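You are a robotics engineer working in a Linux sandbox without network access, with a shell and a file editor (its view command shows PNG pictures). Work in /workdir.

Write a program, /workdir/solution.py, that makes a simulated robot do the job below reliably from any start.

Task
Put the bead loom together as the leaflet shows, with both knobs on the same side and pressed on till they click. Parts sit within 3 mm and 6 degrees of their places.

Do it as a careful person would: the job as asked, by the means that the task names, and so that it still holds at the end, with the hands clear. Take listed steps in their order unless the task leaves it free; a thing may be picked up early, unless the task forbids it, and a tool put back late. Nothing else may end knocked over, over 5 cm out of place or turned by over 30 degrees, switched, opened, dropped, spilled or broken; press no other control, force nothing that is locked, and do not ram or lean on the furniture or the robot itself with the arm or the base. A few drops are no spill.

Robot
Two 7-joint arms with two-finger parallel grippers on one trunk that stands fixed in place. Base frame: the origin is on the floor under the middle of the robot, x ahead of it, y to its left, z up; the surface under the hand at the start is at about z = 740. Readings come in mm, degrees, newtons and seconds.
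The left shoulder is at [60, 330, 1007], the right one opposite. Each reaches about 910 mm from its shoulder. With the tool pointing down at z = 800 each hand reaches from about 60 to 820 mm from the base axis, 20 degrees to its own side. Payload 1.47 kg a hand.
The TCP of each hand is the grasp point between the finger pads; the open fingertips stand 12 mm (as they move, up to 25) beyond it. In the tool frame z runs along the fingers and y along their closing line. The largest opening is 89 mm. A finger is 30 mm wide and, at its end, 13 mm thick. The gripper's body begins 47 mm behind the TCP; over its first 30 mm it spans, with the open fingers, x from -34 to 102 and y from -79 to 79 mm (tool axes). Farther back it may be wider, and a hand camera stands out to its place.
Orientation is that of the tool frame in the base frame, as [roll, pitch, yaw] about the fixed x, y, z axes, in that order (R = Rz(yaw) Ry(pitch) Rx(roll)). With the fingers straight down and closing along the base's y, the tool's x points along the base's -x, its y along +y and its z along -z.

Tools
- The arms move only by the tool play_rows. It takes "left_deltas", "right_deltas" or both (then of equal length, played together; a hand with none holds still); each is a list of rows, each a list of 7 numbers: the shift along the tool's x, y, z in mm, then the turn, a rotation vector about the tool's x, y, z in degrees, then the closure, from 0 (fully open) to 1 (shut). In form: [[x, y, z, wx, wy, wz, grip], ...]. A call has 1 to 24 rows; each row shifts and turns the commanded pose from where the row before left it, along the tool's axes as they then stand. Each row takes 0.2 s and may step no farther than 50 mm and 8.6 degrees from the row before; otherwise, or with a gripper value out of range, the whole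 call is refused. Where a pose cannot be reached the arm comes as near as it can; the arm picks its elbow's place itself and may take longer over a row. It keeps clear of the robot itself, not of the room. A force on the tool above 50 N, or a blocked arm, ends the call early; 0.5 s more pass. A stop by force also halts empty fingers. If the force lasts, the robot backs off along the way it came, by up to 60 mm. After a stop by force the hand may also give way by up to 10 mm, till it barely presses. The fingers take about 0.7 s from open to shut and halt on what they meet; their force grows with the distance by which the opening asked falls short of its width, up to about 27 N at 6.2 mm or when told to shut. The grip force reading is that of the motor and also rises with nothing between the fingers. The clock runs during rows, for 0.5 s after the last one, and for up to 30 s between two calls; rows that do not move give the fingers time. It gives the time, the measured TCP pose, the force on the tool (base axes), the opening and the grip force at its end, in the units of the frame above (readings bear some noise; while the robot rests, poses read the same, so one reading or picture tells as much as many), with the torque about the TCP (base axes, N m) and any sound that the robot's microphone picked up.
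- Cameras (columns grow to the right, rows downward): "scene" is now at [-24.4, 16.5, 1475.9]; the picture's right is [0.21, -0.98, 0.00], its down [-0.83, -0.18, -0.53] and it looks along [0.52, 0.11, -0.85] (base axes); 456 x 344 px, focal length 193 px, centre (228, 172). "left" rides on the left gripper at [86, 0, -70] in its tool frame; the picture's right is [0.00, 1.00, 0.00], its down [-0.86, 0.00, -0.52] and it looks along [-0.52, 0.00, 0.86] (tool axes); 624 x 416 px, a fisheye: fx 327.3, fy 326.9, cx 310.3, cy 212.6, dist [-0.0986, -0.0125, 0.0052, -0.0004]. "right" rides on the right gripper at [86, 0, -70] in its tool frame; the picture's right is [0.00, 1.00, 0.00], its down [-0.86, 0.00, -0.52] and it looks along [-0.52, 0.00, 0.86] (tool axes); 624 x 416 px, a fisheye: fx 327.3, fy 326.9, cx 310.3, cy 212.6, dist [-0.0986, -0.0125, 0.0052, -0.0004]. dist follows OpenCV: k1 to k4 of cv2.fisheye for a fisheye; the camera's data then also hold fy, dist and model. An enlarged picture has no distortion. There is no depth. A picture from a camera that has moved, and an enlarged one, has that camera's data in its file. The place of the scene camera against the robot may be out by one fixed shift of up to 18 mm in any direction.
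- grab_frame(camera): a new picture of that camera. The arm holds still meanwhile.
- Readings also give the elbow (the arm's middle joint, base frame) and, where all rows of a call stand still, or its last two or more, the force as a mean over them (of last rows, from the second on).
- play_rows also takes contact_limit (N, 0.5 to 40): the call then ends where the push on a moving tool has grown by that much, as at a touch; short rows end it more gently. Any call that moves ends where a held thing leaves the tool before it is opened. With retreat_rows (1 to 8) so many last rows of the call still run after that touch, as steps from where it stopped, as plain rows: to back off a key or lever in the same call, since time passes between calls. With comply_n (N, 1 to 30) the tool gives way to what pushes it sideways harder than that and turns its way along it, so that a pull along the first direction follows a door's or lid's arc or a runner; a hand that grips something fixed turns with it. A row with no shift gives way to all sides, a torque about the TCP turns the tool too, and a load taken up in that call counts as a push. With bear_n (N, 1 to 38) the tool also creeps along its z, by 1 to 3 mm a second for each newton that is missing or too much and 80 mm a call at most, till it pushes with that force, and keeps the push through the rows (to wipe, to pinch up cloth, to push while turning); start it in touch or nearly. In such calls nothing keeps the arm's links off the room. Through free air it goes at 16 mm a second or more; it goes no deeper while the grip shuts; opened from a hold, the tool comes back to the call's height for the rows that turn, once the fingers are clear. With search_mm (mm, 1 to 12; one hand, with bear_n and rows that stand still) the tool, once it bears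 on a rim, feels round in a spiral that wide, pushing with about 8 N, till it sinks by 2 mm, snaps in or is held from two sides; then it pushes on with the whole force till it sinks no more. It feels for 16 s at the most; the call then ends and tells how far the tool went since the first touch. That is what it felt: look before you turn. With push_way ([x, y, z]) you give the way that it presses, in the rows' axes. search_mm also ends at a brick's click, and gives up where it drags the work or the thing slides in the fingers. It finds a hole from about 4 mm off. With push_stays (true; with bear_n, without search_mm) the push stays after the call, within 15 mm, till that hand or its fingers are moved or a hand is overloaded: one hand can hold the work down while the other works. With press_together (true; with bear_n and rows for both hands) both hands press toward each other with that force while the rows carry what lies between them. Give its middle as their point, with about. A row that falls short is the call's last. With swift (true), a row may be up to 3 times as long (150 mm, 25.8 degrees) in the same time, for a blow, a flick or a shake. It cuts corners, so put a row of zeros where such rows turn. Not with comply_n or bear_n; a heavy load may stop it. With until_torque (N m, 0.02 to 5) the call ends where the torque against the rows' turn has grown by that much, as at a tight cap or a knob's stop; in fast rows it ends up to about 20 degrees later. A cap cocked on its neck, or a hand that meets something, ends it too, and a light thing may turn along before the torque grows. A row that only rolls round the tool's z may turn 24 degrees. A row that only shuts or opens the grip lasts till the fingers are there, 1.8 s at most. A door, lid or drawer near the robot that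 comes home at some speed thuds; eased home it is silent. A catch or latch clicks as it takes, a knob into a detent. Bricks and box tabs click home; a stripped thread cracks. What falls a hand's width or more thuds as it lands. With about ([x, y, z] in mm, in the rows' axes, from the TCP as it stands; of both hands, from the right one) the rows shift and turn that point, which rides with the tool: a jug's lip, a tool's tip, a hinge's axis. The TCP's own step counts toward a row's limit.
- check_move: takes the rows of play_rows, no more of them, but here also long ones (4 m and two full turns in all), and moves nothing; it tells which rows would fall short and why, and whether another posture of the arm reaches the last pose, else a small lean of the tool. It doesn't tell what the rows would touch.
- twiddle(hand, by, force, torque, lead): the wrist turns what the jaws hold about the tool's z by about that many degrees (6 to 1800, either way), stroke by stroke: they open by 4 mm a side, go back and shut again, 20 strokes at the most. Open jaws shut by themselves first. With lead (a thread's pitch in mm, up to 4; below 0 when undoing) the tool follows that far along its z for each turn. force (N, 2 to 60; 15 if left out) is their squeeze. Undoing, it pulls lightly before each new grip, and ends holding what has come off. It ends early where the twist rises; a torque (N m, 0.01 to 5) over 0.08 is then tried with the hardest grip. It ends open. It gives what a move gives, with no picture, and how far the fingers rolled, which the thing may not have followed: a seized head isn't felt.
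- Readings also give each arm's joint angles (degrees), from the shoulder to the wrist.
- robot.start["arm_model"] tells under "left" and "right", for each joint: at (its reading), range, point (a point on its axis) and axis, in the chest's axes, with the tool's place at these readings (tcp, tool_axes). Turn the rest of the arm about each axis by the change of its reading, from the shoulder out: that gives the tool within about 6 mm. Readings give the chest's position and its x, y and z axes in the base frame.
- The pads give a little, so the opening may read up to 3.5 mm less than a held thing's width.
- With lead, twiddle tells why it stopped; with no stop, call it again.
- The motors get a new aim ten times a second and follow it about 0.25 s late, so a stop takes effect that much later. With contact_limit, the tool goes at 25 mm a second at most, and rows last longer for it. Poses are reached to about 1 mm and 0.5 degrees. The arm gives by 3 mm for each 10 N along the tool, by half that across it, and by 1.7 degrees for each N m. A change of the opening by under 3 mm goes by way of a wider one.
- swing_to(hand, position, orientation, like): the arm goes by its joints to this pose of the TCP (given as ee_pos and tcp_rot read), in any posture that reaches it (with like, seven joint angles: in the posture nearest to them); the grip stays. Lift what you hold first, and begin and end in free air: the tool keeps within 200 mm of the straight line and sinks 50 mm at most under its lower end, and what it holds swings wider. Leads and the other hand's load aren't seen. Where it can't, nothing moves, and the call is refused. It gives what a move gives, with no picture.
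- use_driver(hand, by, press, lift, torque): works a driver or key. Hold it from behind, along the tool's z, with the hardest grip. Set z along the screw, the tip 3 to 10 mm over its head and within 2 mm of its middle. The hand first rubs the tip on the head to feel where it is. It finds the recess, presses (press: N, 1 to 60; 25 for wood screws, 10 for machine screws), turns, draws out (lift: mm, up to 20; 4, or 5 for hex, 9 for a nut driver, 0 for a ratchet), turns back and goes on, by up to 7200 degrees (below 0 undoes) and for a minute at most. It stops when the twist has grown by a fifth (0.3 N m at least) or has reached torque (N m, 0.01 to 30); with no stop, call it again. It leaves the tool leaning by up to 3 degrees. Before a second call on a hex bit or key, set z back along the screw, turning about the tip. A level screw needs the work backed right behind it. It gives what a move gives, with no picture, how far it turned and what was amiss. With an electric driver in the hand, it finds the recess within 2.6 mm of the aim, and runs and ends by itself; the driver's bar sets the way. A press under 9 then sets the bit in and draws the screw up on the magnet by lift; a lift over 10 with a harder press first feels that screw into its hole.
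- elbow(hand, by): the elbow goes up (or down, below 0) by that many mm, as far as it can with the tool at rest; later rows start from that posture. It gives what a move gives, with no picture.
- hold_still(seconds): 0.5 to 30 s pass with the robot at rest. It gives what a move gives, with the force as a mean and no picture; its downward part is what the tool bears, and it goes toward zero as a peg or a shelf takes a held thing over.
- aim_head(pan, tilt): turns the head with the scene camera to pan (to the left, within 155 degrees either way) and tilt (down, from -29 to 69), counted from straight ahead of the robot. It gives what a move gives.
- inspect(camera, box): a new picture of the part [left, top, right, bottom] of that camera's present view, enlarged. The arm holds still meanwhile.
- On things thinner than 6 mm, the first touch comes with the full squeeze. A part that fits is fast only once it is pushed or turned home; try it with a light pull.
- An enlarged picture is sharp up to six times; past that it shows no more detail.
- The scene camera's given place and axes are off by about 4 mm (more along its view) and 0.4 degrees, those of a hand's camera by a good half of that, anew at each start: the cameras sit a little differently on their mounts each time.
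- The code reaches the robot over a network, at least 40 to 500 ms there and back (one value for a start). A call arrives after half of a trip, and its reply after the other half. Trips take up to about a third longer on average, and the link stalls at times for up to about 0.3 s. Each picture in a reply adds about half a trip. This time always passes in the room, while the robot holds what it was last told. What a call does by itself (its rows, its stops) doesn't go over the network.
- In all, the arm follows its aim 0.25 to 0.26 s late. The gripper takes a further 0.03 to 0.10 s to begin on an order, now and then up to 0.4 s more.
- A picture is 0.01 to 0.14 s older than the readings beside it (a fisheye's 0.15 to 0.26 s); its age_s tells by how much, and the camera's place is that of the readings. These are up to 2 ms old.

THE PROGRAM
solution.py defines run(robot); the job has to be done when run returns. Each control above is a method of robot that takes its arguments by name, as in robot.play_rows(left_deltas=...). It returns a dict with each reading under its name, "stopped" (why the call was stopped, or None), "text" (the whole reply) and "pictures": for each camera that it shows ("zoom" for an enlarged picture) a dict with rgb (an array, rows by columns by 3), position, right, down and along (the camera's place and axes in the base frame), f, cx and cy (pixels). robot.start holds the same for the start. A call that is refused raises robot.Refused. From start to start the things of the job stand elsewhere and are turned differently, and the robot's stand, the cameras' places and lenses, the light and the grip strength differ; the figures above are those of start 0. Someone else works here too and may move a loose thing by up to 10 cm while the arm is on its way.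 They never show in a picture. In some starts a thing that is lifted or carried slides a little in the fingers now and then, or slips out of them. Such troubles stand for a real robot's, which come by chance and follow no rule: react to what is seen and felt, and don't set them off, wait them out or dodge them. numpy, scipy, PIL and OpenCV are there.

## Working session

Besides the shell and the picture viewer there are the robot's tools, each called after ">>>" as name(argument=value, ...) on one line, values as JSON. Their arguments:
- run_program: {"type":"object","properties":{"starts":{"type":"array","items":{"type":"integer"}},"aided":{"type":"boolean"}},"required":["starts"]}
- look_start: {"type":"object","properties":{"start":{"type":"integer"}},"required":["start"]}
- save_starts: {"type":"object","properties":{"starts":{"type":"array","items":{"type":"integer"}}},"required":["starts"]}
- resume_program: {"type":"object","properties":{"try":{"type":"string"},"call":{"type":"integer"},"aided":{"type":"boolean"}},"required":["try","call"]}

Start 0 reads:
clock: 0.0
left_ee_pos: [392.6, 245.0, 1060.4]
left_tcp_rot: [-180.0, 0.1, -180.0]
left_wrist_force: [-0.4, 0.9, 0.5]
left_ft_torque: [-0.01, -0.06, -0.01]
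left_grip_width: 88.8
left_finger_force: 0.1
left_joint angles: [81.7, -45.2, -45.9, 124.8, -30.7, 90.1, -134.4]
left_elbow: [70.9, 515.6, 1241.4]
right_ee_pos: [445.3, -126.2, 1057.8]
right_tcp_rot: [180.0, 0.0, -180.0]
right_wrist_force: [0.2, -0.1, -0.8]
right_ft_torque: [0.03, 0.02, -0.02]
right_grip_width: 88.8
right_finger_force: 0.1
right_joint angles: [45.2, -8.9, -15.9, 111.2, -2.5, 77.3, -150.0]
right_elbow: [72.3, -335.8, 1303.1]
chest position: [0.2, -0.1, 1006.9]
chest axes: [[1.0, 0.0, 0.0], [0.0, 1.0, 0.0], [0.0, 0.0, 1.0]]
head pan, tilt: [12.0, 57.8]
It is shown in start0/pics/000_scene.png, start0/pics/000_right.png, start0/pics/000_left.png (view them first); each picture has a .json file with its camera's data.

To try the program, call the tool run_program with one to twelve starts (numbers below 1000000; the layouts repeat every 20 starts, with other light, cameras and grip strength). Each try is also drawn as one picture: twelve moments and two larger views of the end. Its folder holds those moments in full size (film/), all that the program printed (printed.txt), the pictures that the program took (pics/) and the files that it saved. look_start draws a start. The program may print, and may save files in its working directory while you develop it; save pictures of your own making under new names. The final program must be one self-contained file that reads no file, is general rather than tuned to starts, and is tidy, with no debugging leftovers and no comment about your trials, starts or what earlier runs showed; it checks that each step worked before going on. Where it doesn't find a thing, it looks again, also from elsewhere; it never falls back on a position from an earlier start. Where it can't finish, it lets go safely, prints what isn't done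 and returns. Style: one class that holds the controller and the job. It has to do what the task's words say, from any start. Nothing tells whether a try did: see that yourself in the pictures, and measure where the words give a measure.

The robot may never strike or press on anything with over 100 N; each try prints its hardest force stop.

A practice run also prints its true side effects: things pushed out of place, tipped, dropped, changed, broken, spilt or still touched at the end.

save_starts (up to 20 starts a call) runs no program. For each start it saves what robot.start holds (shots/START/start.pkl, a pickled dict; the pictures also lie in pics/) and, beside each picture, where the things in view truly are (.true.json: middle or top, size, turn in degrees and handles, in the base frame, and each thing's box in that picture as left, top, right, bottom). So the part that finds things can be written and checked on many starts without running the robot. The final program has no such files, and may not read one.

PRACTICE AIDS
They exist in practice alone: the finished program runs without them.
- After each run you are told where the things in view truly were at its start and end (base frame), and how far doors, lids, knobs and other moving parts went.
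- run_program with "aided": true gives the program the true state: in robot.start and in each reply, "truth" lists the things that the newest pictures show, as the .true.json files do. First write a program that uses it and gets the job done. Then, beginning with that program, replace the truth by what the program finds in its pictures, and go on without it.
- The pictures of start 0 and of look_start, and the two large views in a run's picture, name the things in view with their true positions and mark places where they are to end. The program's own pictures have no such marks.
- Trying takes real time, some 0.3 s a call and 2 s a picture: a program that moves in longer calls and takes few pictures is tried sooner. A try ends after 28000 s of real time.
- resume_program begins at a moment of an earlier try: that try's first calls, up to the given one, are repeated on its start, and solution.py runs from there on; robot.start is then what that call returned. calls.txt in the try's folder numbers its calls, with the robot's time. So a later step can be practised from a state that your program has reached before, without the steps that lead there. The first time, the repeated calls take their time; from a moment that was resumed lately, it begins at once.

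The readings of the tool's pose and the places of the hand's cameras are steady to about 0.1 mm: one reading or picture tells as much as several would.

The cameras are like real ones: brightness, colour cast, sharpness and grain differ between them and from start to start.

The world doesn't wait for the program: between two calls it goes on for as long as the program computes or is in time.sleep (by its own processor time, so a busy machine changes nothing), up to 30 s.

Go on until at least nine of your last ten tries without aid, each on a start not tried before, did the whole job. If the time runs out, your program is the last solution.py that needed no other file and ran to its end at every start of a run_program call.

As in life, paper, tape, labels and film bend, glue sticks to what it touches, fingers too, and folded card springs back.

```bash
cd /workdir; ls -laR . | head -60; nproc; free -g; python3 -c "import numpy, scipy, cv2, PIL; print(numpy.__version__, scipy.__version__, cv2.__version__, PIL.__version__)"
```

```text
.:
total 16
drwxr-xr-x  4 agent agent 4096 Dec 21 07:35 .
drwxr-xr-x 22 root  root  4096 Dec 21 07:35 ..
drwxr-xr-x  2 agent agent 4096 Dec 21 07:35 pics
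drwxr-xr-x  3 agent agent 4096 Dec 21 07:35 start0

./pics:
total 8
drwxr-xr-x 2 agent agent 4096 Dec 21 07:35 .
drwxr-xr-x 4 agent agent 4096 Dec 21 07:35 ..

./start0:
total 12
drwxr-xr-x 3 agent agent 4096 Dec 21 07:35 .
drwxr-xr-x 4 agent agent 4096 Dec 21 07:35 ..
drwxr-xr-x 2 agent agent 4096 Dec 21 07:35 pics

./start0/pics:
total 916
drwxr-xr-x 2 agent agent   4096 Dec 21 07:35 .
drwxr-xr-x 3 agent agent   4096 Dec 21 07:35 ..
-rw-r--r-- 1 agent agent    270 Jan  1  1970 000_left.json
-rw-r--r-- 1 agent agent 334012 Jan  1  1970 000_left.png
-rw-r--r-- 1 agent agent    267 Jan  1  1970 000_right.json
-rw-r--r-- 1 agent agent 350458 Jan  1  1970 000_right.png
-rw-r--r-- 1 agent agent    194 Jan  1  1970 000_scene.json
-rw-r--r-- 1 agent agent 226762 Jan  1  1970 000_scene.png
2
               total        used        free      shared  buff/cache   available
Mem:               3           0           3           0           0           3
Swap:              0           0           0
2.3.5 1.16.1 4.12.0 12.3.0
```

View /workdir/start0/pics/000_scene.png

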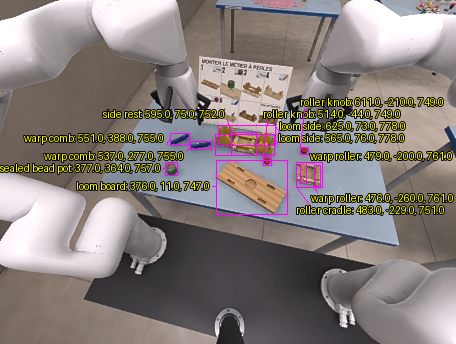

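View /workdir/start0/pics/000_right.png

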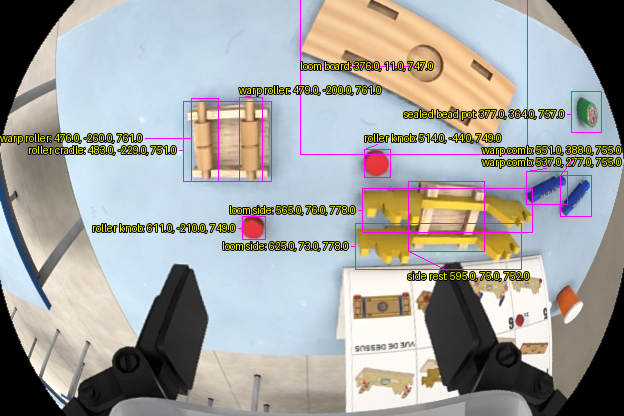

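View /workdir/start0/pics/000_left.png

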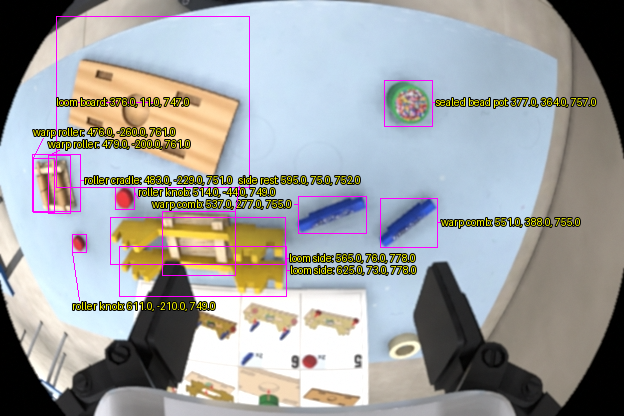

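>>> save_starts(starts=[0,1,2,3,4,5,6,7,8,9,10,11,12,13,14,15,16,17,18,19])

```text
shots/0: start.pkl, pics/000_scene.true.json, pics/000_right.true.json, pics/000_left.true.json
shots/1: start.pkl, pics/000_scene.true.json, pics/000_right.true.json, pics/000_left.true.json
shots/2: start.pkl, pics/000_scene.true.json, pics/000_right.true.json, pics/000_left.true.json
shots/3: start.pkl, pics/000_scene.true.json, pics/000_right.true.json, pics/000_left.true.json
shots/4: start.pkl, pics/000_scene.true.json, pics/000_right.true.json, pics/000_left.true.json
shots/5: start.pkl, pics/000_scene.true.json, pics/000_right.true.json, pics/000_left.true.json
shots/6: start.pkl, pics/000_scene.true.json, pics/000_right.true.json, pics/000_left.true.json
shots/7: start.pkl, pics/000_scene.true.json, pics/000_right.true.json, pics/000_left.true.json
shots/8: start.pkl, pics/000_scene.true.json, pics/000_right.true.json, pics/000_left.true.json
shots/9: start.pkl, pics/000_scene.true.json, pics/000_right.true.json, pics/000_left.true.json
shots/10: start.pkl, pics/000_scene.true.json, pics/000_right.true.json, pics/000_left.true.json
shots/11: start.pkl, pics/000_scene.true.json, pics/000_right.true.json, pics/000_left.true.json
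shots/12: start.pkl, pics/000_scene.true.json, pics/000_right.true.json, pics/000_left.true.json
shots/13: start.pkl, pics/000_scene.true.json, pics/000_right.true.json, pics/000_left.true.json
shots/14: start.pkl, pics/000_scene.true.json, pics/000_right.true.json, pics/000_left.true.json
shots/15: start.pkl, pics/000_scene.true.json, pics/000_right.true.json, pics/000_left.true.json
shots/16: start.pkl, pics/000_scene.true.json, pics/000_right.true.json, pics/000_left.true.json
shots/17: start.pkl, pics/000_scene.true.json, pics/000_right.true.json, pics/000_left.true.json
shots/18: start.pkl, pics/000_scene.true.json, pics/000_right.true.json, pics/000_left.true.json
shots/19: start.pkl, pics/000_scene.true.json, pics/000_right.true.json, pics/000_left.true.json
```

```bash
cd /workdir; cat start0/pics/*.json; ls -R shots | head -30
```

```text
{"position": [306.7, 244.8, 1131.7], "right": [-0.0004, 1.0, -0.0003], "down": [0.8551, 0.0005, 0.5184], "along": [0.5184, -0.0, -0.8551], "f": 327.3, "cx": 310.3, "cy": 212.6, "fy": 326.9, "dist": [-0.0986, -0.0125, 0.0052, -0.0004], "model": "fisheye", "age_s": 0.209}{"position": [359.4, -126.3, 1127.5], "right": [0.0006, 1.0, -0.0008], "down": [0.856, -0.0, 0.517], "along": [0.517, -0.0011, -0.856], "f": 327.3, "cx": 310.3, "cy": 212.6, "fy": 326.9, "dist": [-0.0986, -0.0125, 0.0052, -0.0004], "model": "fisheye", "age_s": 0.225}{"position": [-24.4, 16.5, 1475.9], "right": [0.208, -0.9781, 0.0], "down": [-0.8279, -0.1761, -0.5325], "along": [0.5208, 0.1108, -0.8465], "f": 193.3, "cx": 228.0, "cy": 172.0, "age_s": 0.044}shots:
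0
1
10
11
12
13
14
15
16
17
18
19
2
3
4
5
6
7
8
9

shots/0:
pics
start.pkl

shots/0/pics:
000_left.json
000_left.png
000_left.true.json
```

```bash
cd /workdir; cat shots/0/pics/000_scene.true.json; echo; python3 -c "
import pickle
d=pickle.load(open('shots/0/start.pkl','rb'))
for k,v in d.items():
    if k=='pictures':
        for c,p in v.items(): print(c,{a:(b if a!='rgb' else b.shape) for a,b in p.items()})
    else: print(k,repr(v))
"
```

```text
{"time_s": 0.0, "things": [{"name": "loom board", "centre": [376.0, 11.0, 747.0], "size": [280.0, 108.0, 14.0], "yaw": -113.0, "tilt": 0, "foot_top_z": [740.0, 754.0], "box": [216, 160, 287, 214]}, {"name": "loom side", "centre": [565.0, 76.0, 778.0], "size": [272.0, 12.0, 74.0], "yaw": -93.0, "tilt": 0, "foot_top_z": [741.0, 814.0], "box": [215, 134, 274, 155]}, {"name": "warp roller", "centre": [479.0, -200.0, 761.0], "size": [22.0, 22.0, 105.0], "yaw": -93.0, "tilt": 90, "foot_top_z": [748.0, 774.0], "box": [300, 162, 306, 183]}, {"name": "warp comb", "centre": [537.0, 277.0, 755.0], "size": [12.0, 96.0, 29.0], "yaw": 25.0, "tilt": 0, "foot_top_z": [740.0, 769.0], "box": [190, 141, 211, 149]}, {"name": "loom side", "centre": [625.0, 73.0, 778.0], "size": [272.0, 12.0, 74.0], "yaw": -93.0, "tilt": 0, "foot_top_z": [741.0, 814.0], "box": [218, 125, 275, 145]}, {"name": "warp roller", "centre": [476.0, -260.0, 761.0], "size": [22.0, 22.0, 105.0], "yaw": -93.0, "tilt": 90, "foot_top_z": [748.0, 774.0], "box": [314, 165, 320, 186]}, {"name": "warp comb", "centre": [551.0, 388.0, 755.0], "size": [12.0, 96.0, 29.0], "yaw": -135.0, "tilt": 0, "foot_top_z": [740.0, 769.0], "box": [170, 133, 189, 145]}, {"name": "sealed bead pot", "centre": [377.0, 364.0, 757.0], "size": [48.0, 48.0, 34.0], "yaw": 39.0, "tilt": 0, "foot_top_z":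 [740.0, 774.0], "box": [165, 162, 177, 175]}, {"name": "roller knob", "centre": [514.0, -44.0, 749.0], "size": [32.0, 32.0, 18.0], "yaw": 174.0, "tilt": 0, "foot_top_z": [740.0, 758.0], "box": [263, 157, 271, 165]}, {"name": "roller knob", "centre": [611.0, -210.0, 749.0], "size": [32.0, 32.0, 18.0], "yaw": 148.0, "tilt": 0, "foot_top_z": [740.0, 758.0], "box": [300, 147, 308, 154]}, {"name": "roller cradle", "centre": [483.0, -229.0, 751.0], "size": [100.0, 94.0, 23.0], "yaw": -93.0, "tilt": 0, "foot_top_z": [740.0, 763.0], "box": [296, 162, 322, 187]}, {"name": "side rest", "centre": [595.0, 75.0, 752.0], "size": [108.0, 100.0, 24.0], "yaw": -93.0, "tilt": 0, "foot_top_z": [740.0, 764.0], "box": [231, 132, 256, 155]}]}
stopped None
text 'clock: 0.0\nleft_ee_pos: [392.6, 245.0, 1060.4]\nleft_tcp_rot: [-180.0, 0.1, -180.0]\nleft_wrist_force: [-0.4, 0.9, 0.5]\nleft_ft_torque: [-0.01, -0.06, -0.01]\nleft_grip_width: 88.8\nleft_finger_force: 0.1\nleft_joint angles: [81.7, -45.2, -45.9, 124.8, -30.7, 90.1, -134.4]\nleft_elbow: [70.9, 515.6, 1241.4]\nright_ee_pos: [445.3, -126.2, 1057.8]\nright_tcp_rot: [180.0, 0.0, -180.0]\nright_wrist_force: [0.2, -0.1, -0.8]\nright_ft_torque: [0.03, 0.02, -0.02]\nright_grip_width: 88.8\nright_finger_force: 0.1\nright_joint angles: [45.2, -8.9, -15.9, 111.2, -2.5, 77.3, -150.0]\nright_elbow: [72.3, -335.8, 1303.1]\nchest position: [0.2, -0.1, 1006.9]\nchest axes: [[1.0, 0.0, 0.0], [0.0, 1.0, 0.0], [0.0, 0.0, 1.0]]\nhead pan, tilt: [12.0, 57.8]'
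clock 0.0
left_ee_pos [392.6, 245.0, 1060.4]
left_tcp_rot [-180.0, 0.1, -180.0]
left_wrist_force [-0.4, 0.9, 0.5]
left_ft_torque [-0.01, -0.06, -0.01]
left_grip_width 88.8
left_finger_force 0.1
left_joint angles [81.7, -45.2, -45.9, 124.8, -30.7, 90.1, -134.4]
left_elbow [70.9, 515.6, 1241.4]
right_ee_pos [445.3, -126.2, 1057.8]
right_tcp_rot [180.0, 0.0, -180.0]
right_wrist_force [0.2, -0.1, -0.8]
right_ft_torque [0.03, 0.02, -0.02]
right_grip_width 88.8
right_finger_force 0.1
right_joint angles [45.2, -8.9, -15.9, 111.2, -2.5, 77.3, -150.0]
right_elbow [72.3, -335.8, 1303.1]
chest position [0.2, -0.1, 1006.9]
chest axes [[1.0, 0.0, 0.0], [0.0, 1.0, 0.0], [0.0, 0.0, 1.0]]
head pan, tilt [12.0, 57.8]
scene {'position': array([ -24.4,   16.5, 1475.9]), 'right': array([ 0.208 , -0.9781,  0.    ]), 'down': array([-0.8279, -0.1761, -0.5325]), 'along': array([ 0.5208,  0.1108, -0.8465]), 'f': 193.3, 'cx': 228.0, 'cy': 172.0, 'age_s': 0.044, 'rgb': (344, 456, 3)}
right {'position': array([ 359.4, -126.3, 1127.5]), 'right': array([ 6.e-04,  1.e+00, -8.e-04]), 'down': array([ 0.856, -0.   ,  0.517]), 'along': array([ 0.517 , -0.0011, -0.856 ]), 'f': 327.3, 'cx': 310.3, 'cy': 212.6, 'fy': 326.9, 'dist': array([-0.0986, -0.0125,  0.0052, -0.0004]), 'model': 'fisheye', 'age_s': 0.225, 'rgb': (416, 624, 3)}
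left {'position': array([ 306.7,  244.8, 1131.7]), 'right': array([-4.e-04,  1.e+00, -3.e-04]), 'down': array([8.551e-01, 5.000e-04, 5.184e-01]), 'along': array([ 0.5184, -0.    , -0.8551]), 'f': 327.3, 'cx': 310.3, 'cy': 212.6, 'fy': 326.9, 'dist': array([-0.0986, -0.0125,  0.0052, -0.0004]), 'model': 'fisheye', 'age_s': 0.209, 'rgb': (416, 624, 3)}
arm_model {'left': {'at': [81.67, -45.16, -45.91, 124.78, -30.71, 90.12, -134.43], 'range': [[-175.0, 175.0], [-116.0, 118.0], [-175.0, 175.0], [-3.0, 181.0], [-175.0, 175.0], [-95.0, 178.0], [-175.0, 175.0]], 'point': [[60.0, 330.0, 0.0], [60.0, 330.0, 0.0], [29.9, 535.6, 206.6], [70.9, 515.5, 232.5], [338.9, 299.0, 300.2], [338.9, 299.0, 300.2], [392.4, 244.8, 203.3]], 'axis': [[0.0, 0.0, -1.0], [0.9894, 0.1449, 0.0], [0.1027, -0.7016, -0.7052], [0.6151, 0.6019, -0.5093], [-0.7007, 0.7135, -0.003], [0.7135, 0.7007, 0.0017], [-0.0019, -0.0006, 1.0]], 'slides': [False, False, False, False, False, False, False], 'tcp': [392.7, 244.9, 53.5], 'tool_axes': [[-1.0, -0.0008, -0.0019], [-0.0008, 1.0, 0.0006], [0.0019, 0.0006, -1.0]]}, 'right': {'at': [45.16, -8.85, -15.9, 111.2, -2.48, 77.33, -150.02], 'range': [[-175.0, 175.0], [-116.0, 118.0], [-175.0, 175.0], [-3.0, 181.0], [-175.0, 175.0], [-95.0, 178.0], [-175.0, 175.0]], 'point': [[60.0, -330.0, 0.0], [60.0, -330.0, 0.0], [28.2, -362.0, 289.5], [73.6, -336.7, 297.3], [379.4, -164.2, 297.7], [379.4, -164.2, 297.7], [445.3, -126.2, 200.7]], 'axis': [[0.0, 0.0, 1.0], [-0.709, 0.7052, 0.0], [-0.1085, -0.1091, 0.9881], [-0.491, 0.8702, 0.0422], [0.8451, 0.4875, -0.2193], [-0.4996, 0.8662, 0.0], [0.0, 0.0001, -1.0]], 'slides': [False, False, False, False, False, False, False], 'tcp': [445.3, -126.2, 50.9], 'tool_axes': [[-1.0, 0.0, 0.0], [0.0, 1.0, 0.0001], [0.0, 0.0001, -1.0]]}}
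```

>>> look_start(start=1)

```text
clock: 0.0
left_ee_pos: [443.0, 133.9, 1024.8]
left_tcp_rot: [-180.0, 0.0, 180.0]
left_wrist_force: [0.1, 0.4, -0.2]
left_ft_torque: [-0.01, 0.01, -0.01]
left_grip_width: 88.9
left_finger_force: 0.1
left_joint angles: [44.5, -9.7, -16.1, 117.4, -2.8, 71.9, -150.5]
left_elbow: [72.6, 339.3, 1306.2]
right_ee_pos: [393.6, -243.6, 1066.0]
right_tcp_rot: [180.0, 0.0, -180.0]
right_wrist_force: [-0.4, 0.8, 0.2]
right_ft_torque: [-0.02, -0.02, 0.0]
right_grip_width: 88.7
right_finger_force: 0.0
right_joint angles: [75.5, -40.5, -42.9, 124.2, -26.3, 88.0, -138.8]
right_elbow: [55.6, -496.6, 1256.6]
chest position: [0.1, 0.0, 1006.9]
chest axes: [[1.0, -0.0002, 0.0], [0.0002, 1.0, 0.0], [0.0, 0.0, 1.0]]
head pan, tilt: [-1.5, 54.1]
pictures: runs/002_start1/pics/000_scene.png, runs/002_start1/pics/000_right.png, runs/002_start1/pics/000_left.png
```

```bash
cd /workdir; python3 -c "
import json
for s in range(20):
    seen={}
    for c in ['scene','left','right']:
        for t in json.load(open(f'shots/{s}/pics/000_{c}.true.json'))['things']:
            seen[(t['name'],tuple(t['centre']))]=t
    print('---',s)
    for k in sorted(seen):
        t=seen[k]; print('  ',t['name'],t['centre'],t['size'],t['yaw'],t['tilt'],t['foot_top_z'],{a:b for a,b in t.items() if a not in ('name','centre','size','yaw','tilt','foot_top_z','box')} or '')
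" > truth_all.txt; head -80 truth_all.txt
python3 -c "
from PIL import Image
W=Image.new('RGB',(456*4,344*5))
for s in range(20):
    W.paste(Image.open(f'shots/{s}/pics/000_scene.png'),((s%4)*456,(s//4)*344))
W.save('pics/all_scene.png')
"
```

```text
--- 0
   loom board [376.0, 11.0, 747.0] [280.0, 108.0, 14.0] -113.0 0 [740.0, 754.0] 
   loom side [565.0, 76.0, 778.0] [272.0, 12.0, 74.0] -93.0 0 [741.0, 814.0] 
   loom side [625.0, 73.0, 778.0] [272.0, 12.0, 74.0] -93.0 0 [741.0, 814.0] 
   roller cradle [483.0, -229.0, 751.0] [100.0, 94.0, 23.0] -93.0 0 [740.0, 763.0] 
   roller knob [514.0, -44.0, 749.0] [32.0, 32.0, 18.0] 174.0 0 [740.0, 758.0] 
   roller knob [611.0, -210.0, 749.0] [32.0, 32.0, 18.0] 148.0 0 [740.0, 758.0] 
   sealed bead pot [377.0, 364.0, 757.0] [48.0, 48.0, 34.0] 39.0 0 [740.0, 774.0] 
   side rest [595.0, 75.0, 752.0] [108.0, 100.0, 24.0] -93.0 0 [740.0, 764.0] 
   warp comb [537.0, 277.0, 755.0] [12.0, 96.0, 29.0] 25.0 0 [740.0, 769.0] 
   warp comb [551.0, 388.0, 755.0] [12.0, 96.0, 29.0] -135.0 0 [740.0, 769.0] 
   warp roller [476.0, -260.0, 761.0] [22.0, 22.0, 105.0] -93.0 90 [748.0, 774.0] 
   warp roller [479.0, -200.0, 761.0] [22.0, 22.0, 105.0] -93.0 90 [748.0, 774.0] 
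--- 1
   loom board [467.0, -75.0, 747.0] [280.0, 108.0, 14.0] -87.0 0 [740.0, 754.0] 
   loom side [571.0, -59.0, 778.0] [272.0, 12.0, 74.0] -90.0 0 [741.0, 814.0] 
   loom side [631.0, -59.0, 778.0] [272.0, 12.0, 74.0] -90.0 0 [741.0, 814.0] 
   roller cradle [534.0, -313.0, 751.0] [100.0, 94.0, 23.0] -95.0 0 [740.0, 763.0] 
   roller knob [364.0, 9.0, 749.0] [32.0, 32.0, 18.0] -145.0 0 [740.0, 758.0] 
   roller knob [506.0, -467.0, 749.0] [32.0, 32.0, 18.0] -36.0 0 [740.0, 758.0] 
   sealed bead pot [423.0, 282.0, 757.0] [48.0, 48.0, 34.0] 8.0 0 [740.0, 774.0] 
   side rest [601.0, -59.0, 752.0] [108.0, 100.0, 24.0] -90.0 0 [740.0, 764.0] 
   warp comb [462.0, 153.0, 755.0] [12.0, 96.0, 29.0] -69.0 0 [740.0, 769.0] 
   warp comb [639.0, 215.0, 755.0] [12.0, 96.0, 29.0] 121.0 0 [740.0, 769.0] 
   warp roller [526.0, -344.0, 761.0] [22.0, 22.0, 105.0] -95.0 90 [748.0, 774.0] 
   warp roller [531.0, -284.0, 761.0] [22.0, 22.0, 105.0] -95.0 90 [748.0, 774.0] 
--- 2
   loom board [367.0, 3.0, 747.0] [280.0, 108.0, 14.0] -100.0 0 [740.0, 754.0] 
   loom leaflet [733.0, 92.0, 873.0] [420.0, 193.0, 265.0] -91.0 0 [740.0, 1005.0] 
   loom side [524.0, 18.0, 778.0] [272.0, 12.0, 74.0] -84.0 0 [741.0, 814.0] 
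   loom side [583.0, 24.0, 778.0] [272.0, 12.0, 74.0] -84.0 0 [741.0, 814.0] 
   roller cradle [539.0, -266.0, 751.0] [100.0, 94.0, 23.0] -88.0 0 [740.0, 763.0] 
   roller knob [319.0, -215.0, 749.0] [32.0, 32.0, 18.0] 125.0 0 [740.0, 758.0] 
   roller knob [427.0, -188.0, 749.0] [32.0, 32.0, 18.0] 52.0 0 [740.0, 758.0] 
   sealed bead pot [502.0, 381.0, 757.0] [48.0, 48.0, 34.0] 7.0 0 [740.0, 774.0] 
   side rest [553.0, 21.0, 752.0] [108.0, 100.0, 24.0] -84.0 0 [740.0, 764.0] 
   warp comb [462.0, 240.0, 755.0] [12.0, 96.0, 29.0] 0.0 0 [740.0, 769.0] 
   warp comb [521.0, 259.0, 755.0] [12.0, 96.0, 29.0] -3.0 0 [740.0, 769.0] 
   warp roller [532.0, -237.0, 761.0] [22.0, 22.0, 105.0] -88.0 90 [748.0, 774.0] 
   warp roller [535.0, -297.0, 761.0] [22.0, 22.0, 105.0] -88.0 90 [748.0, 774.0] 
--- 3
   loom board [430.0, 103.0, 747.0] [280.0, 108.0, 14.0] -82.0 0 [740.0, 754.0] 
   loom side [544.0, 4.0, 778.0] [272.0, 12.0, 74.0] -91.0 0 [741.0, 814.0] 
   loom side [604.0, 3.0, 778.0] [272.0, 12.0, 74.0] -91.0 0 [741.0, 814.0] 
   roller cradle [537.0, -204.0, 751.0] [100.0, 94.0, 23.0] -92.0 0 [740.0, 763.0] 
   roller knob [398.0, -285.0, 749.0] [32.0, 32.0, 18.0] -102.0 0 [740.0, 758.0] 
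   roller knob [537.0, -289.0, 749.0] [32.0, 32.0, 18.0] 86.0 0 [740.0, 758.0] 
   sealed bead pot [609.0, 428.0, 757.0] [48.0, 48.0, 34.0] 149.0 0 [740.0, 774.0] 
   side rest [574.0, 3.0, 752.0] [108.0, 100.0, 24.0] -91.0 0 [740.0, 764.0] 
   warp comb [552.0, 242.0, 755.0] [12.0, 96.0, 29.0] -148.0 0 [740.0, 769.0] 
   warp comb [747.0, 250.0, 755.0] [12.0, 96.0, 29.0] 77.0 0 [740.0, 769.0] 
   warp roller [531.0, -235.0, 761.0] [22.0, 22.0, 105.0] -92.0 90 [748.0, 774.0] 
   warp roller [533.0, -175.0, 761.0] [22.0, 22.0, 105.0] -92.0 90 [748.0, 774.0] 
--- 4
   loom board [301.0, -201.0, 747.0] [280.0, 108.0, 14.0] -82.0 0 [740.0, 754.0] 
   loom leaflet [737.0, -43.0, 873.0] [420.0, 193.0, 265.0] -81.0 0 [740.0, 1005.0] 
   loom side [443.0, -51.0, 778.0] [272.0, 12.0, 74.0] -87.0 0 [741.0, 814.0] 
   loom side [503.0, -48.0, 778.0] [272.0, 12.0, 74.0] -87.0 0 [741.0, 814.0] 
   roller cradle [519.0, -342.0, 751.0] [100.0, 94.0, 23.0] -118.0 0 [740.0, 763.0] 
   roller knob [249.0, -474.0, 749.0] [32.0, 32.0, 18.0] 79.0 0 [740.0, 758.0] 
   roller knob [365.0, -502.0, 749.0] [32.0, 32.0, 18.0] 76.0 0 [740.0, 758.0] 
   sealed bead pot [327.0, 34.0, 757.0] [48.0, 48.0, 34.0] 92.0 0 [740.0, 774.0] 
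   side rest [473.0, -50.0, 752.0] [108.0, 100.0, 24.0] -87.0 0 [740.0, 764.0] 
   warp comb [251.0, 135.0, 755.0] [12.0, 96.0, 29.0] -18.0 0 [740.0, 769.0] 
   warp comb [299.0, 261.0, 755.0] [12.0, 96.0, 29.0] 74.0 0 [740.0, 769.0] 
   warp roller [500.0, -367.0, 761.0] [22.0, 22.0, 105.0] -118.0 90 [748.0, 774.0] 
   warp roller [528.0, -314.0, 761.0] [22.0, 22.0, 105.0] -118.0 90 [748.0, 774.0] 
--- 5
   loom board [480.0, -50.0, 747.0] [280.0, 108.0, 14.0] -90.0 0 [740.0, 754.0] 
   loom side [632.0, 38.0, 778.0] [272.0, 12.0, 74.0] -99.0 0 [741.0, 814.0] 
   loom side [691.0, 28.0, 778.0] [272.0, 12.0, 74.0] -99.0 0 [741.0, 814.0] 
   roller cradle [596.0, -312.0, 751.0] [100.0, 94.0, 23.0] -63.0 0 [740.0, 763.0] 
   roller knob [384.0, -353.0, 749.0] [32.0, 32.0, 18.0] 160.0 0 [740.0, 758.0] 
   roller knob [454.0, -242.0, 749.0] [32.0, 32.0, 18.0] -93.0 0 [740.0, 758.0] 
   sealed bead pot [484.0, 232.0, 757.0] [48.0, 48.0, 34.0] 151.0 0 [740.0, 774.0] 
   side rest [661.0, 33.0, 752.0] [108.0, 100.0, 24.0] -99.0 0 [740.0, 764.0] 
   warp comb [396.0, 46.0, 755.0] [12.0, 96.0, 29.0] -171.0 0 [740.0, 769.0] 
   warp comb [569.0, 195.0, 755.0] [12.0, 96.0, 29.0] -11.0 0 [740.0, 769.0] 
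   warp roller [577.0, -289.0, 761.0] [22.0, 22.0, 105.0] -63.0 90 [748.0, 774.0] 
   warp roller [605.0, -342.0, 761.0] [22.0, 22.0, 105.0] -63.0 90 [748.0, 774.0] 
```

View /workdir/pics/all_scene.png

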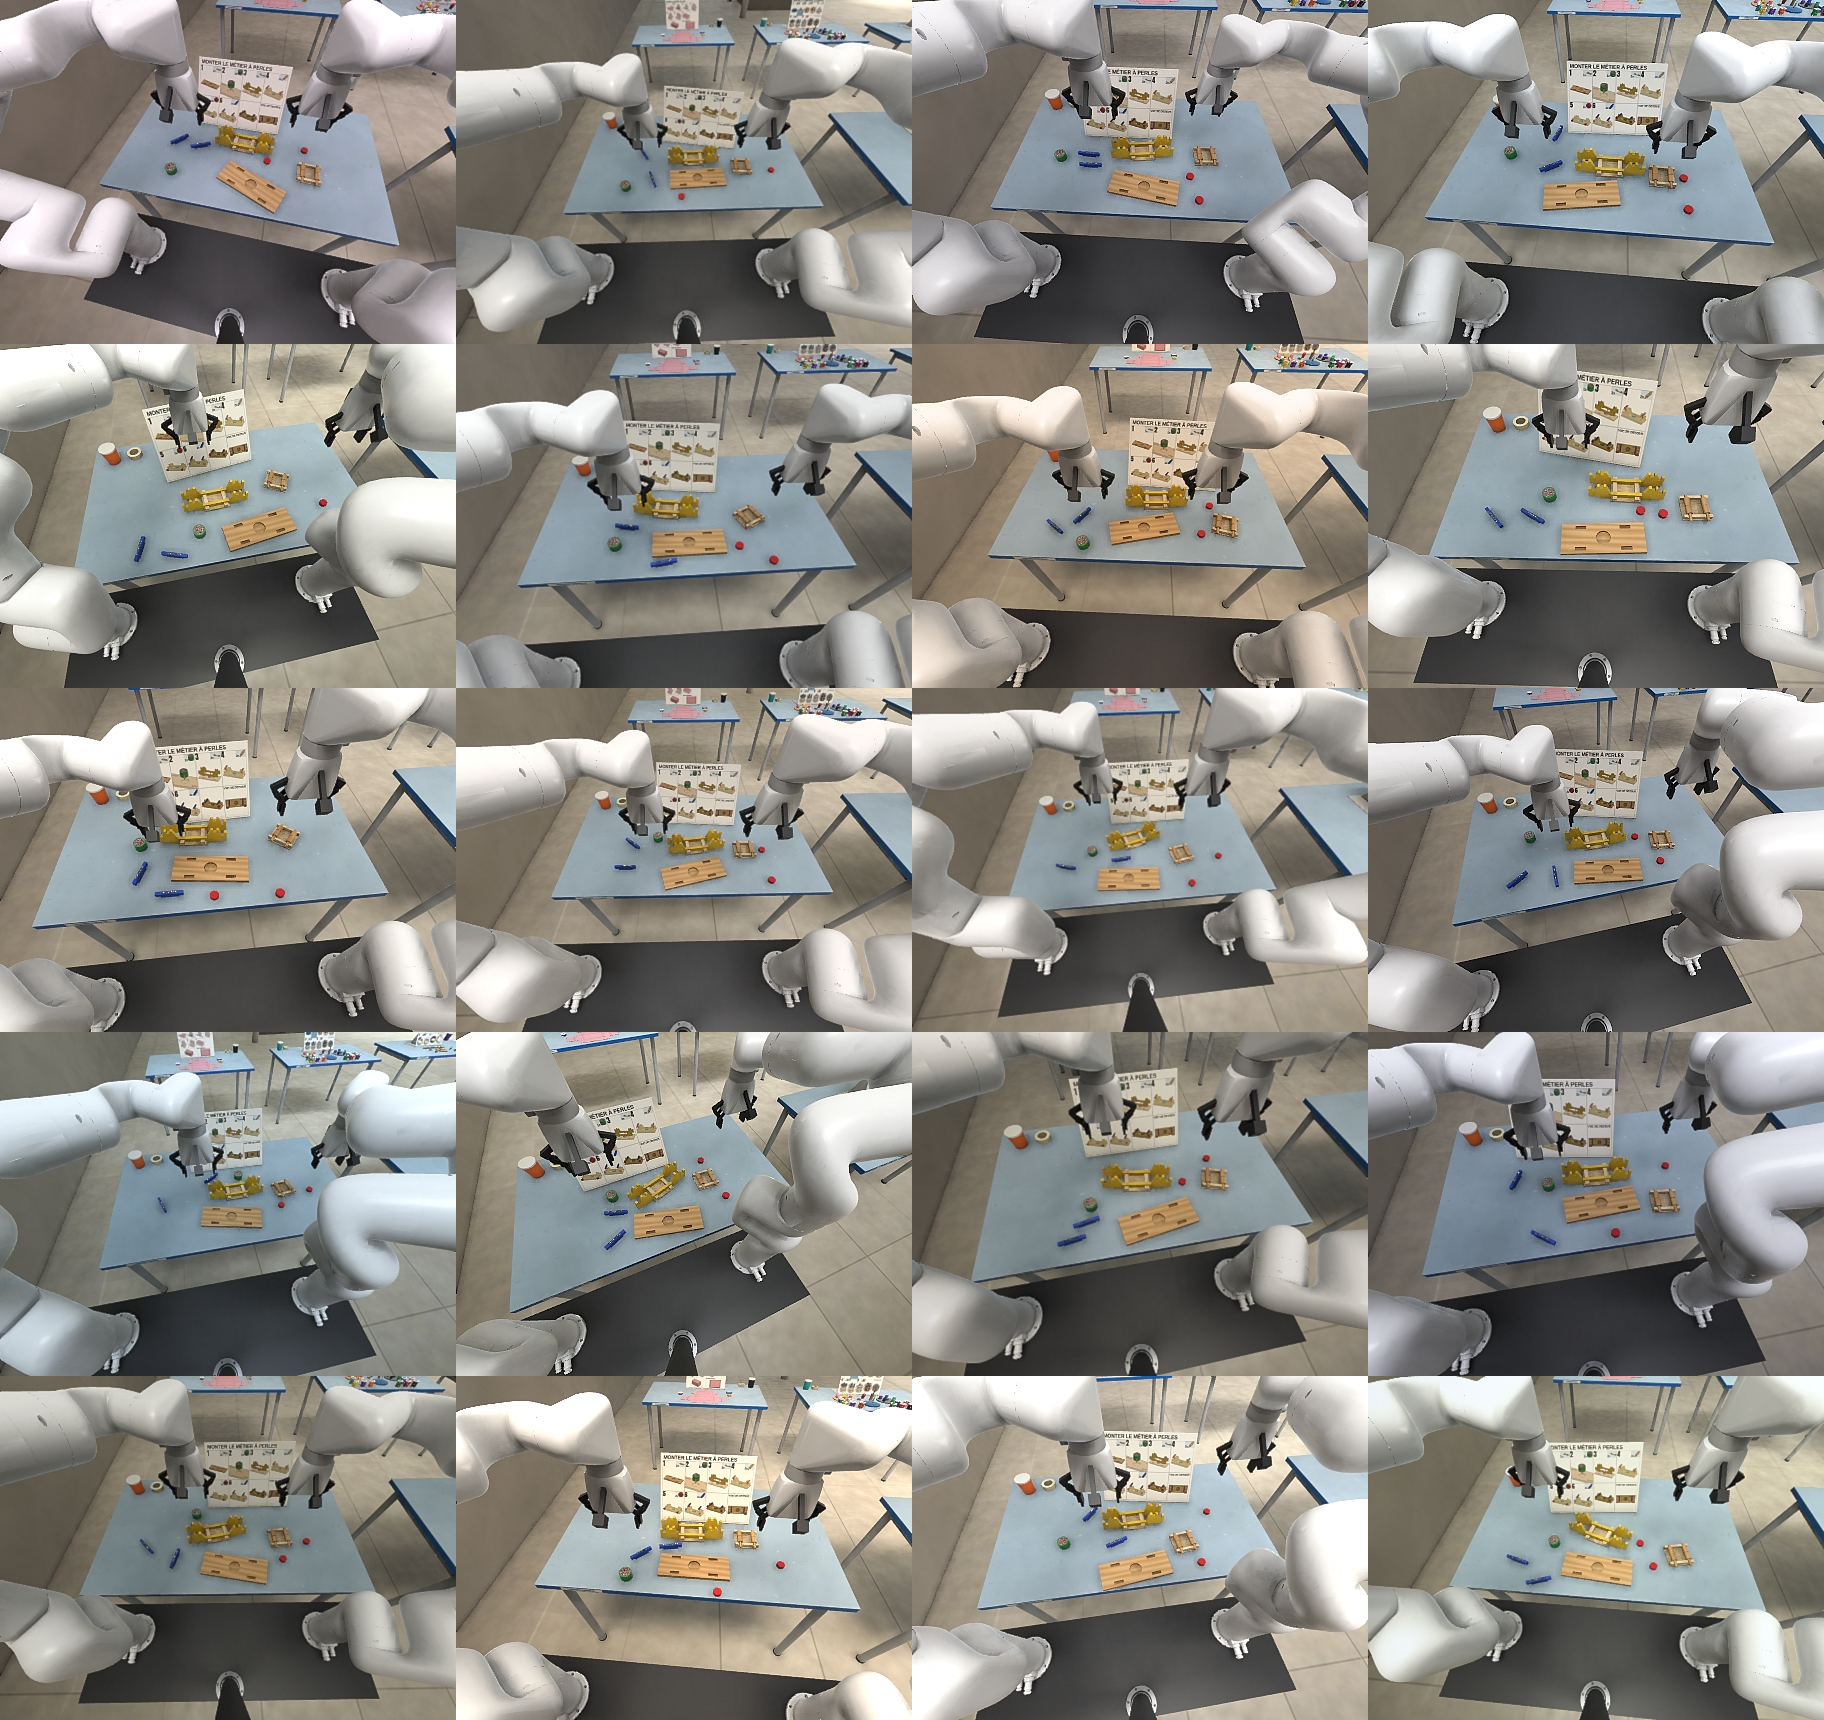

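```bash
cd /workdir; cat > solution.py <<'EOF'
import numpy as np
def run(robot):
    print([k for k in dir(robot) if not k.startswith('_')])
    r=robot.inspect(camera='scene', box=[200,72,305,152])
    print(r['text']); print({k:(v if k!='rgb' else v.shape) for k,v in r['pictures']['zoom'].items()}, r.keys())
    for box in ([202,85,256,120],[250,85,304,120],[202,112,256,150],[250,112,304,150]):
        r=robot.inspect(camera='scene', box=box)
EOF
grep -A14 -e '--- 17' truth_all.txt
```

```text
--- 17
   loom board [530.0, 0.0, 747.0] [280.0, 108.0, 14.0] -90.0 0 [740.0, 754.0] 
   loom side [688.0, 20.0, 778.0] [272.0, 12.0, 74.0] -87.0 0 [741.0, 814.0] 
   loom side [747.0, 23.0, 778.0] [272.0, 12.0, 74.0] -87.0 0 [741.0, 814.0] 
   roller cradle [698.0, -221.0, 751.0] [100.0, 94.0, 23.0] -90.0 0 [740.0, 763.0] 
   roller knob [420.0, -91.0, 749.0] [32.0, 32.0, 18.0] 123.0 0 [740.0, 758.0] 
   roller knob [567.0, -348.0, 749.0] [32.0, 32.0, 18.0] 84.0 0 [740.0, 758.0] 
   sealed bead pot [464.0, 259.0, 757.0] [48.0, 48.0, 34.0] 25.0 0 [740.0, 774.0] 
   warp comb [575.0, 223.0, 755.0] [12.0, 96.0, 29.0] -139.0 0 [740.0, 769.0] 
   warp comb [625.0, 105.0, 755.0] [12.0, 96.0, 29.0] 11.0 0 [740.0, 769.0] 
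   warp roller [692.0, -192.0, 761.0] [22.0, 22.0, 105.0] -90.0 90 [748.0, 774.0] 
   warp roller [693.0, -252.0, 761.0] [22.0, 22.0, 105.0] -90.0 90 [748.0, 774.0] 
--- 18
   loom board [322.0, -38.0, 747.0] [280.0, 108.0, 14.0] -83.0 0 [740.0, 754.0] 
   loom side [544.0, -59.0, 778.0] [272.0, 12.0, 74.0] -89.0 0 [741.0, 814.0] 
```

>>> run_program(starts=[17], aided=true)

```text
start 17: the program ran to its end; ended at 0 s after 5 calls; force stops 0; side effects: none; picture: runs/003_start17/film.png
truly, at the start (base frame, mm): loom board middle [530.0, 0.0, 747.0], turned -90.0 degrees; loom side middle [688.0, 20.0, 778.0], turned -87.0 degrees; warp roller middle [692.0, -192.0, 761.0], turned -90.0 degrees; warp comb middle [625.0, 105.0, 755.0], turned 11.0 degrees; loom side middle [747.0, 23.0, 778.0], turned -87.0 degrees; warp roller middle [693.0, -252.0, 761.0], turned -90.0 degrees; warp comb middle [575.0, 223.0, 755.0], turned -139.0 degrees; sealed bead pot middle [464.0, 259.0, 757.0], turned 25.0 degrees; roller knob middle [420.0, -91.0, 749.0], turned 123.0 degrees; roller knob middle [567.0, -348.0, 749.0], turned 84.0 degrees; roller cradle middle [698.0, -221.0, 751.0], turned -90.0 degrees
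truly, at the end (base frame, mm): loom board middle [530.0, 0.0, 747.0], turned -90.0 degrees; loom side middle [688.0, 20.0, 778.0], turned -87.0 degrees; warp roller middle [692.0, -192.0, 761.0], turned -90.0 degrees; warp comb middle [625.0, 105.0, 755.0], turned 11.0 degrees; loom side middle [747.0, 23.0, 778.0], turned -87.0 degrees; warp roller middle [693.0, -252.0, 761.0], turned -90.0 degrees; warp comb middle [575.0, 223.0, 755.0], turned -139.0 degrees; sealed bead pot middle [464.0, 259.0, 757.0], turned 25.0 degrees; roller knob middle [420.0, -91.0, 749.0], turned 123.0 degrees; roller knob middle [567.0, -348.0, 749.0], turned 84.0 degrees; roller cradle middle [698.0, -221.0, 751.0], turned -90.0 degrees
['Refused', 'start']
4.30 times; it has an f, cx and cy of its own
{'position': array([ -12. ,    7.6, 1488.6]), 'right': array([ 0.084 , -0.9965,  0.    ]), 'down': array([-0.7544, -0.0636, -0.6534]), 'along': array([ 0.6511,  0.0549, -0.757 ]), 'f': 983.9, 'cx': 122.7, 'cy': 430.0, 'age_s': 0.026, 'rgb': (344, 456, 3)} dict_keys(['stopped', 'text', '4.30 times; it has an f, cx and cy of its own', 'truth', 'pictures'])
```

```bash
cd /workdir; ls -R runs/003_start17; cat runs/003_start17/calls.txt; python3 -c "
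from PIL import Image
import glob
fs=sorted(glob.glob('runs/003_start17/pics/*zoom*.png'))
print(fs)
ims=[Image.open(f) for f in fs]
print([i.size for i in ims])
W=Image.new('RGB',(456*3,344*2))
for s,i in enumerate(ims):
    W.paste(i,((s%3)*456,(s//3)*344))
W.save('pics/z.png')
"
```

```text
runs/003_start17:
calls.txt
film
film.png
pics
printed.txt
solution.py

runs/003_start17/film:
00_0s.png
01_0s.png
02_0s.png
03_0s.png
04_0s.png
05_0s.png
06_0s.png
07_0s.png
08_0s.png
09_0s.png
10_0s.png
11_0s.png

runs/003_start17/pics:
000_left.json
000_left.png
000_right.json
000_right.png
000_scene.json
000_scene.png
001_zoom.json
001_zoom.png
002_zoom.json
002_zoom.png
003_zoom.json
003_zoom.png
004_zoom.json
004_zoom.png
005_zoom.json
005_zoom.png
1 0.1 s inspect
2 0.2 s inspect
3 0.3 s inspect
4 0.3 s inspect
5 0.5 s inspect
['runs/003_start17/pics/001_zoom.png', 'runs/003_start17/pics/002_zoom.png', 'runs/003_start17/pics/003_zoom.png', 'runs/003_start17/pics/004_zoom.png', 'runs/003_start17/pics/005_zoom.png']
[(456, 344), (456, 344), (456, 344), (456, 344), (456, 344)]
```

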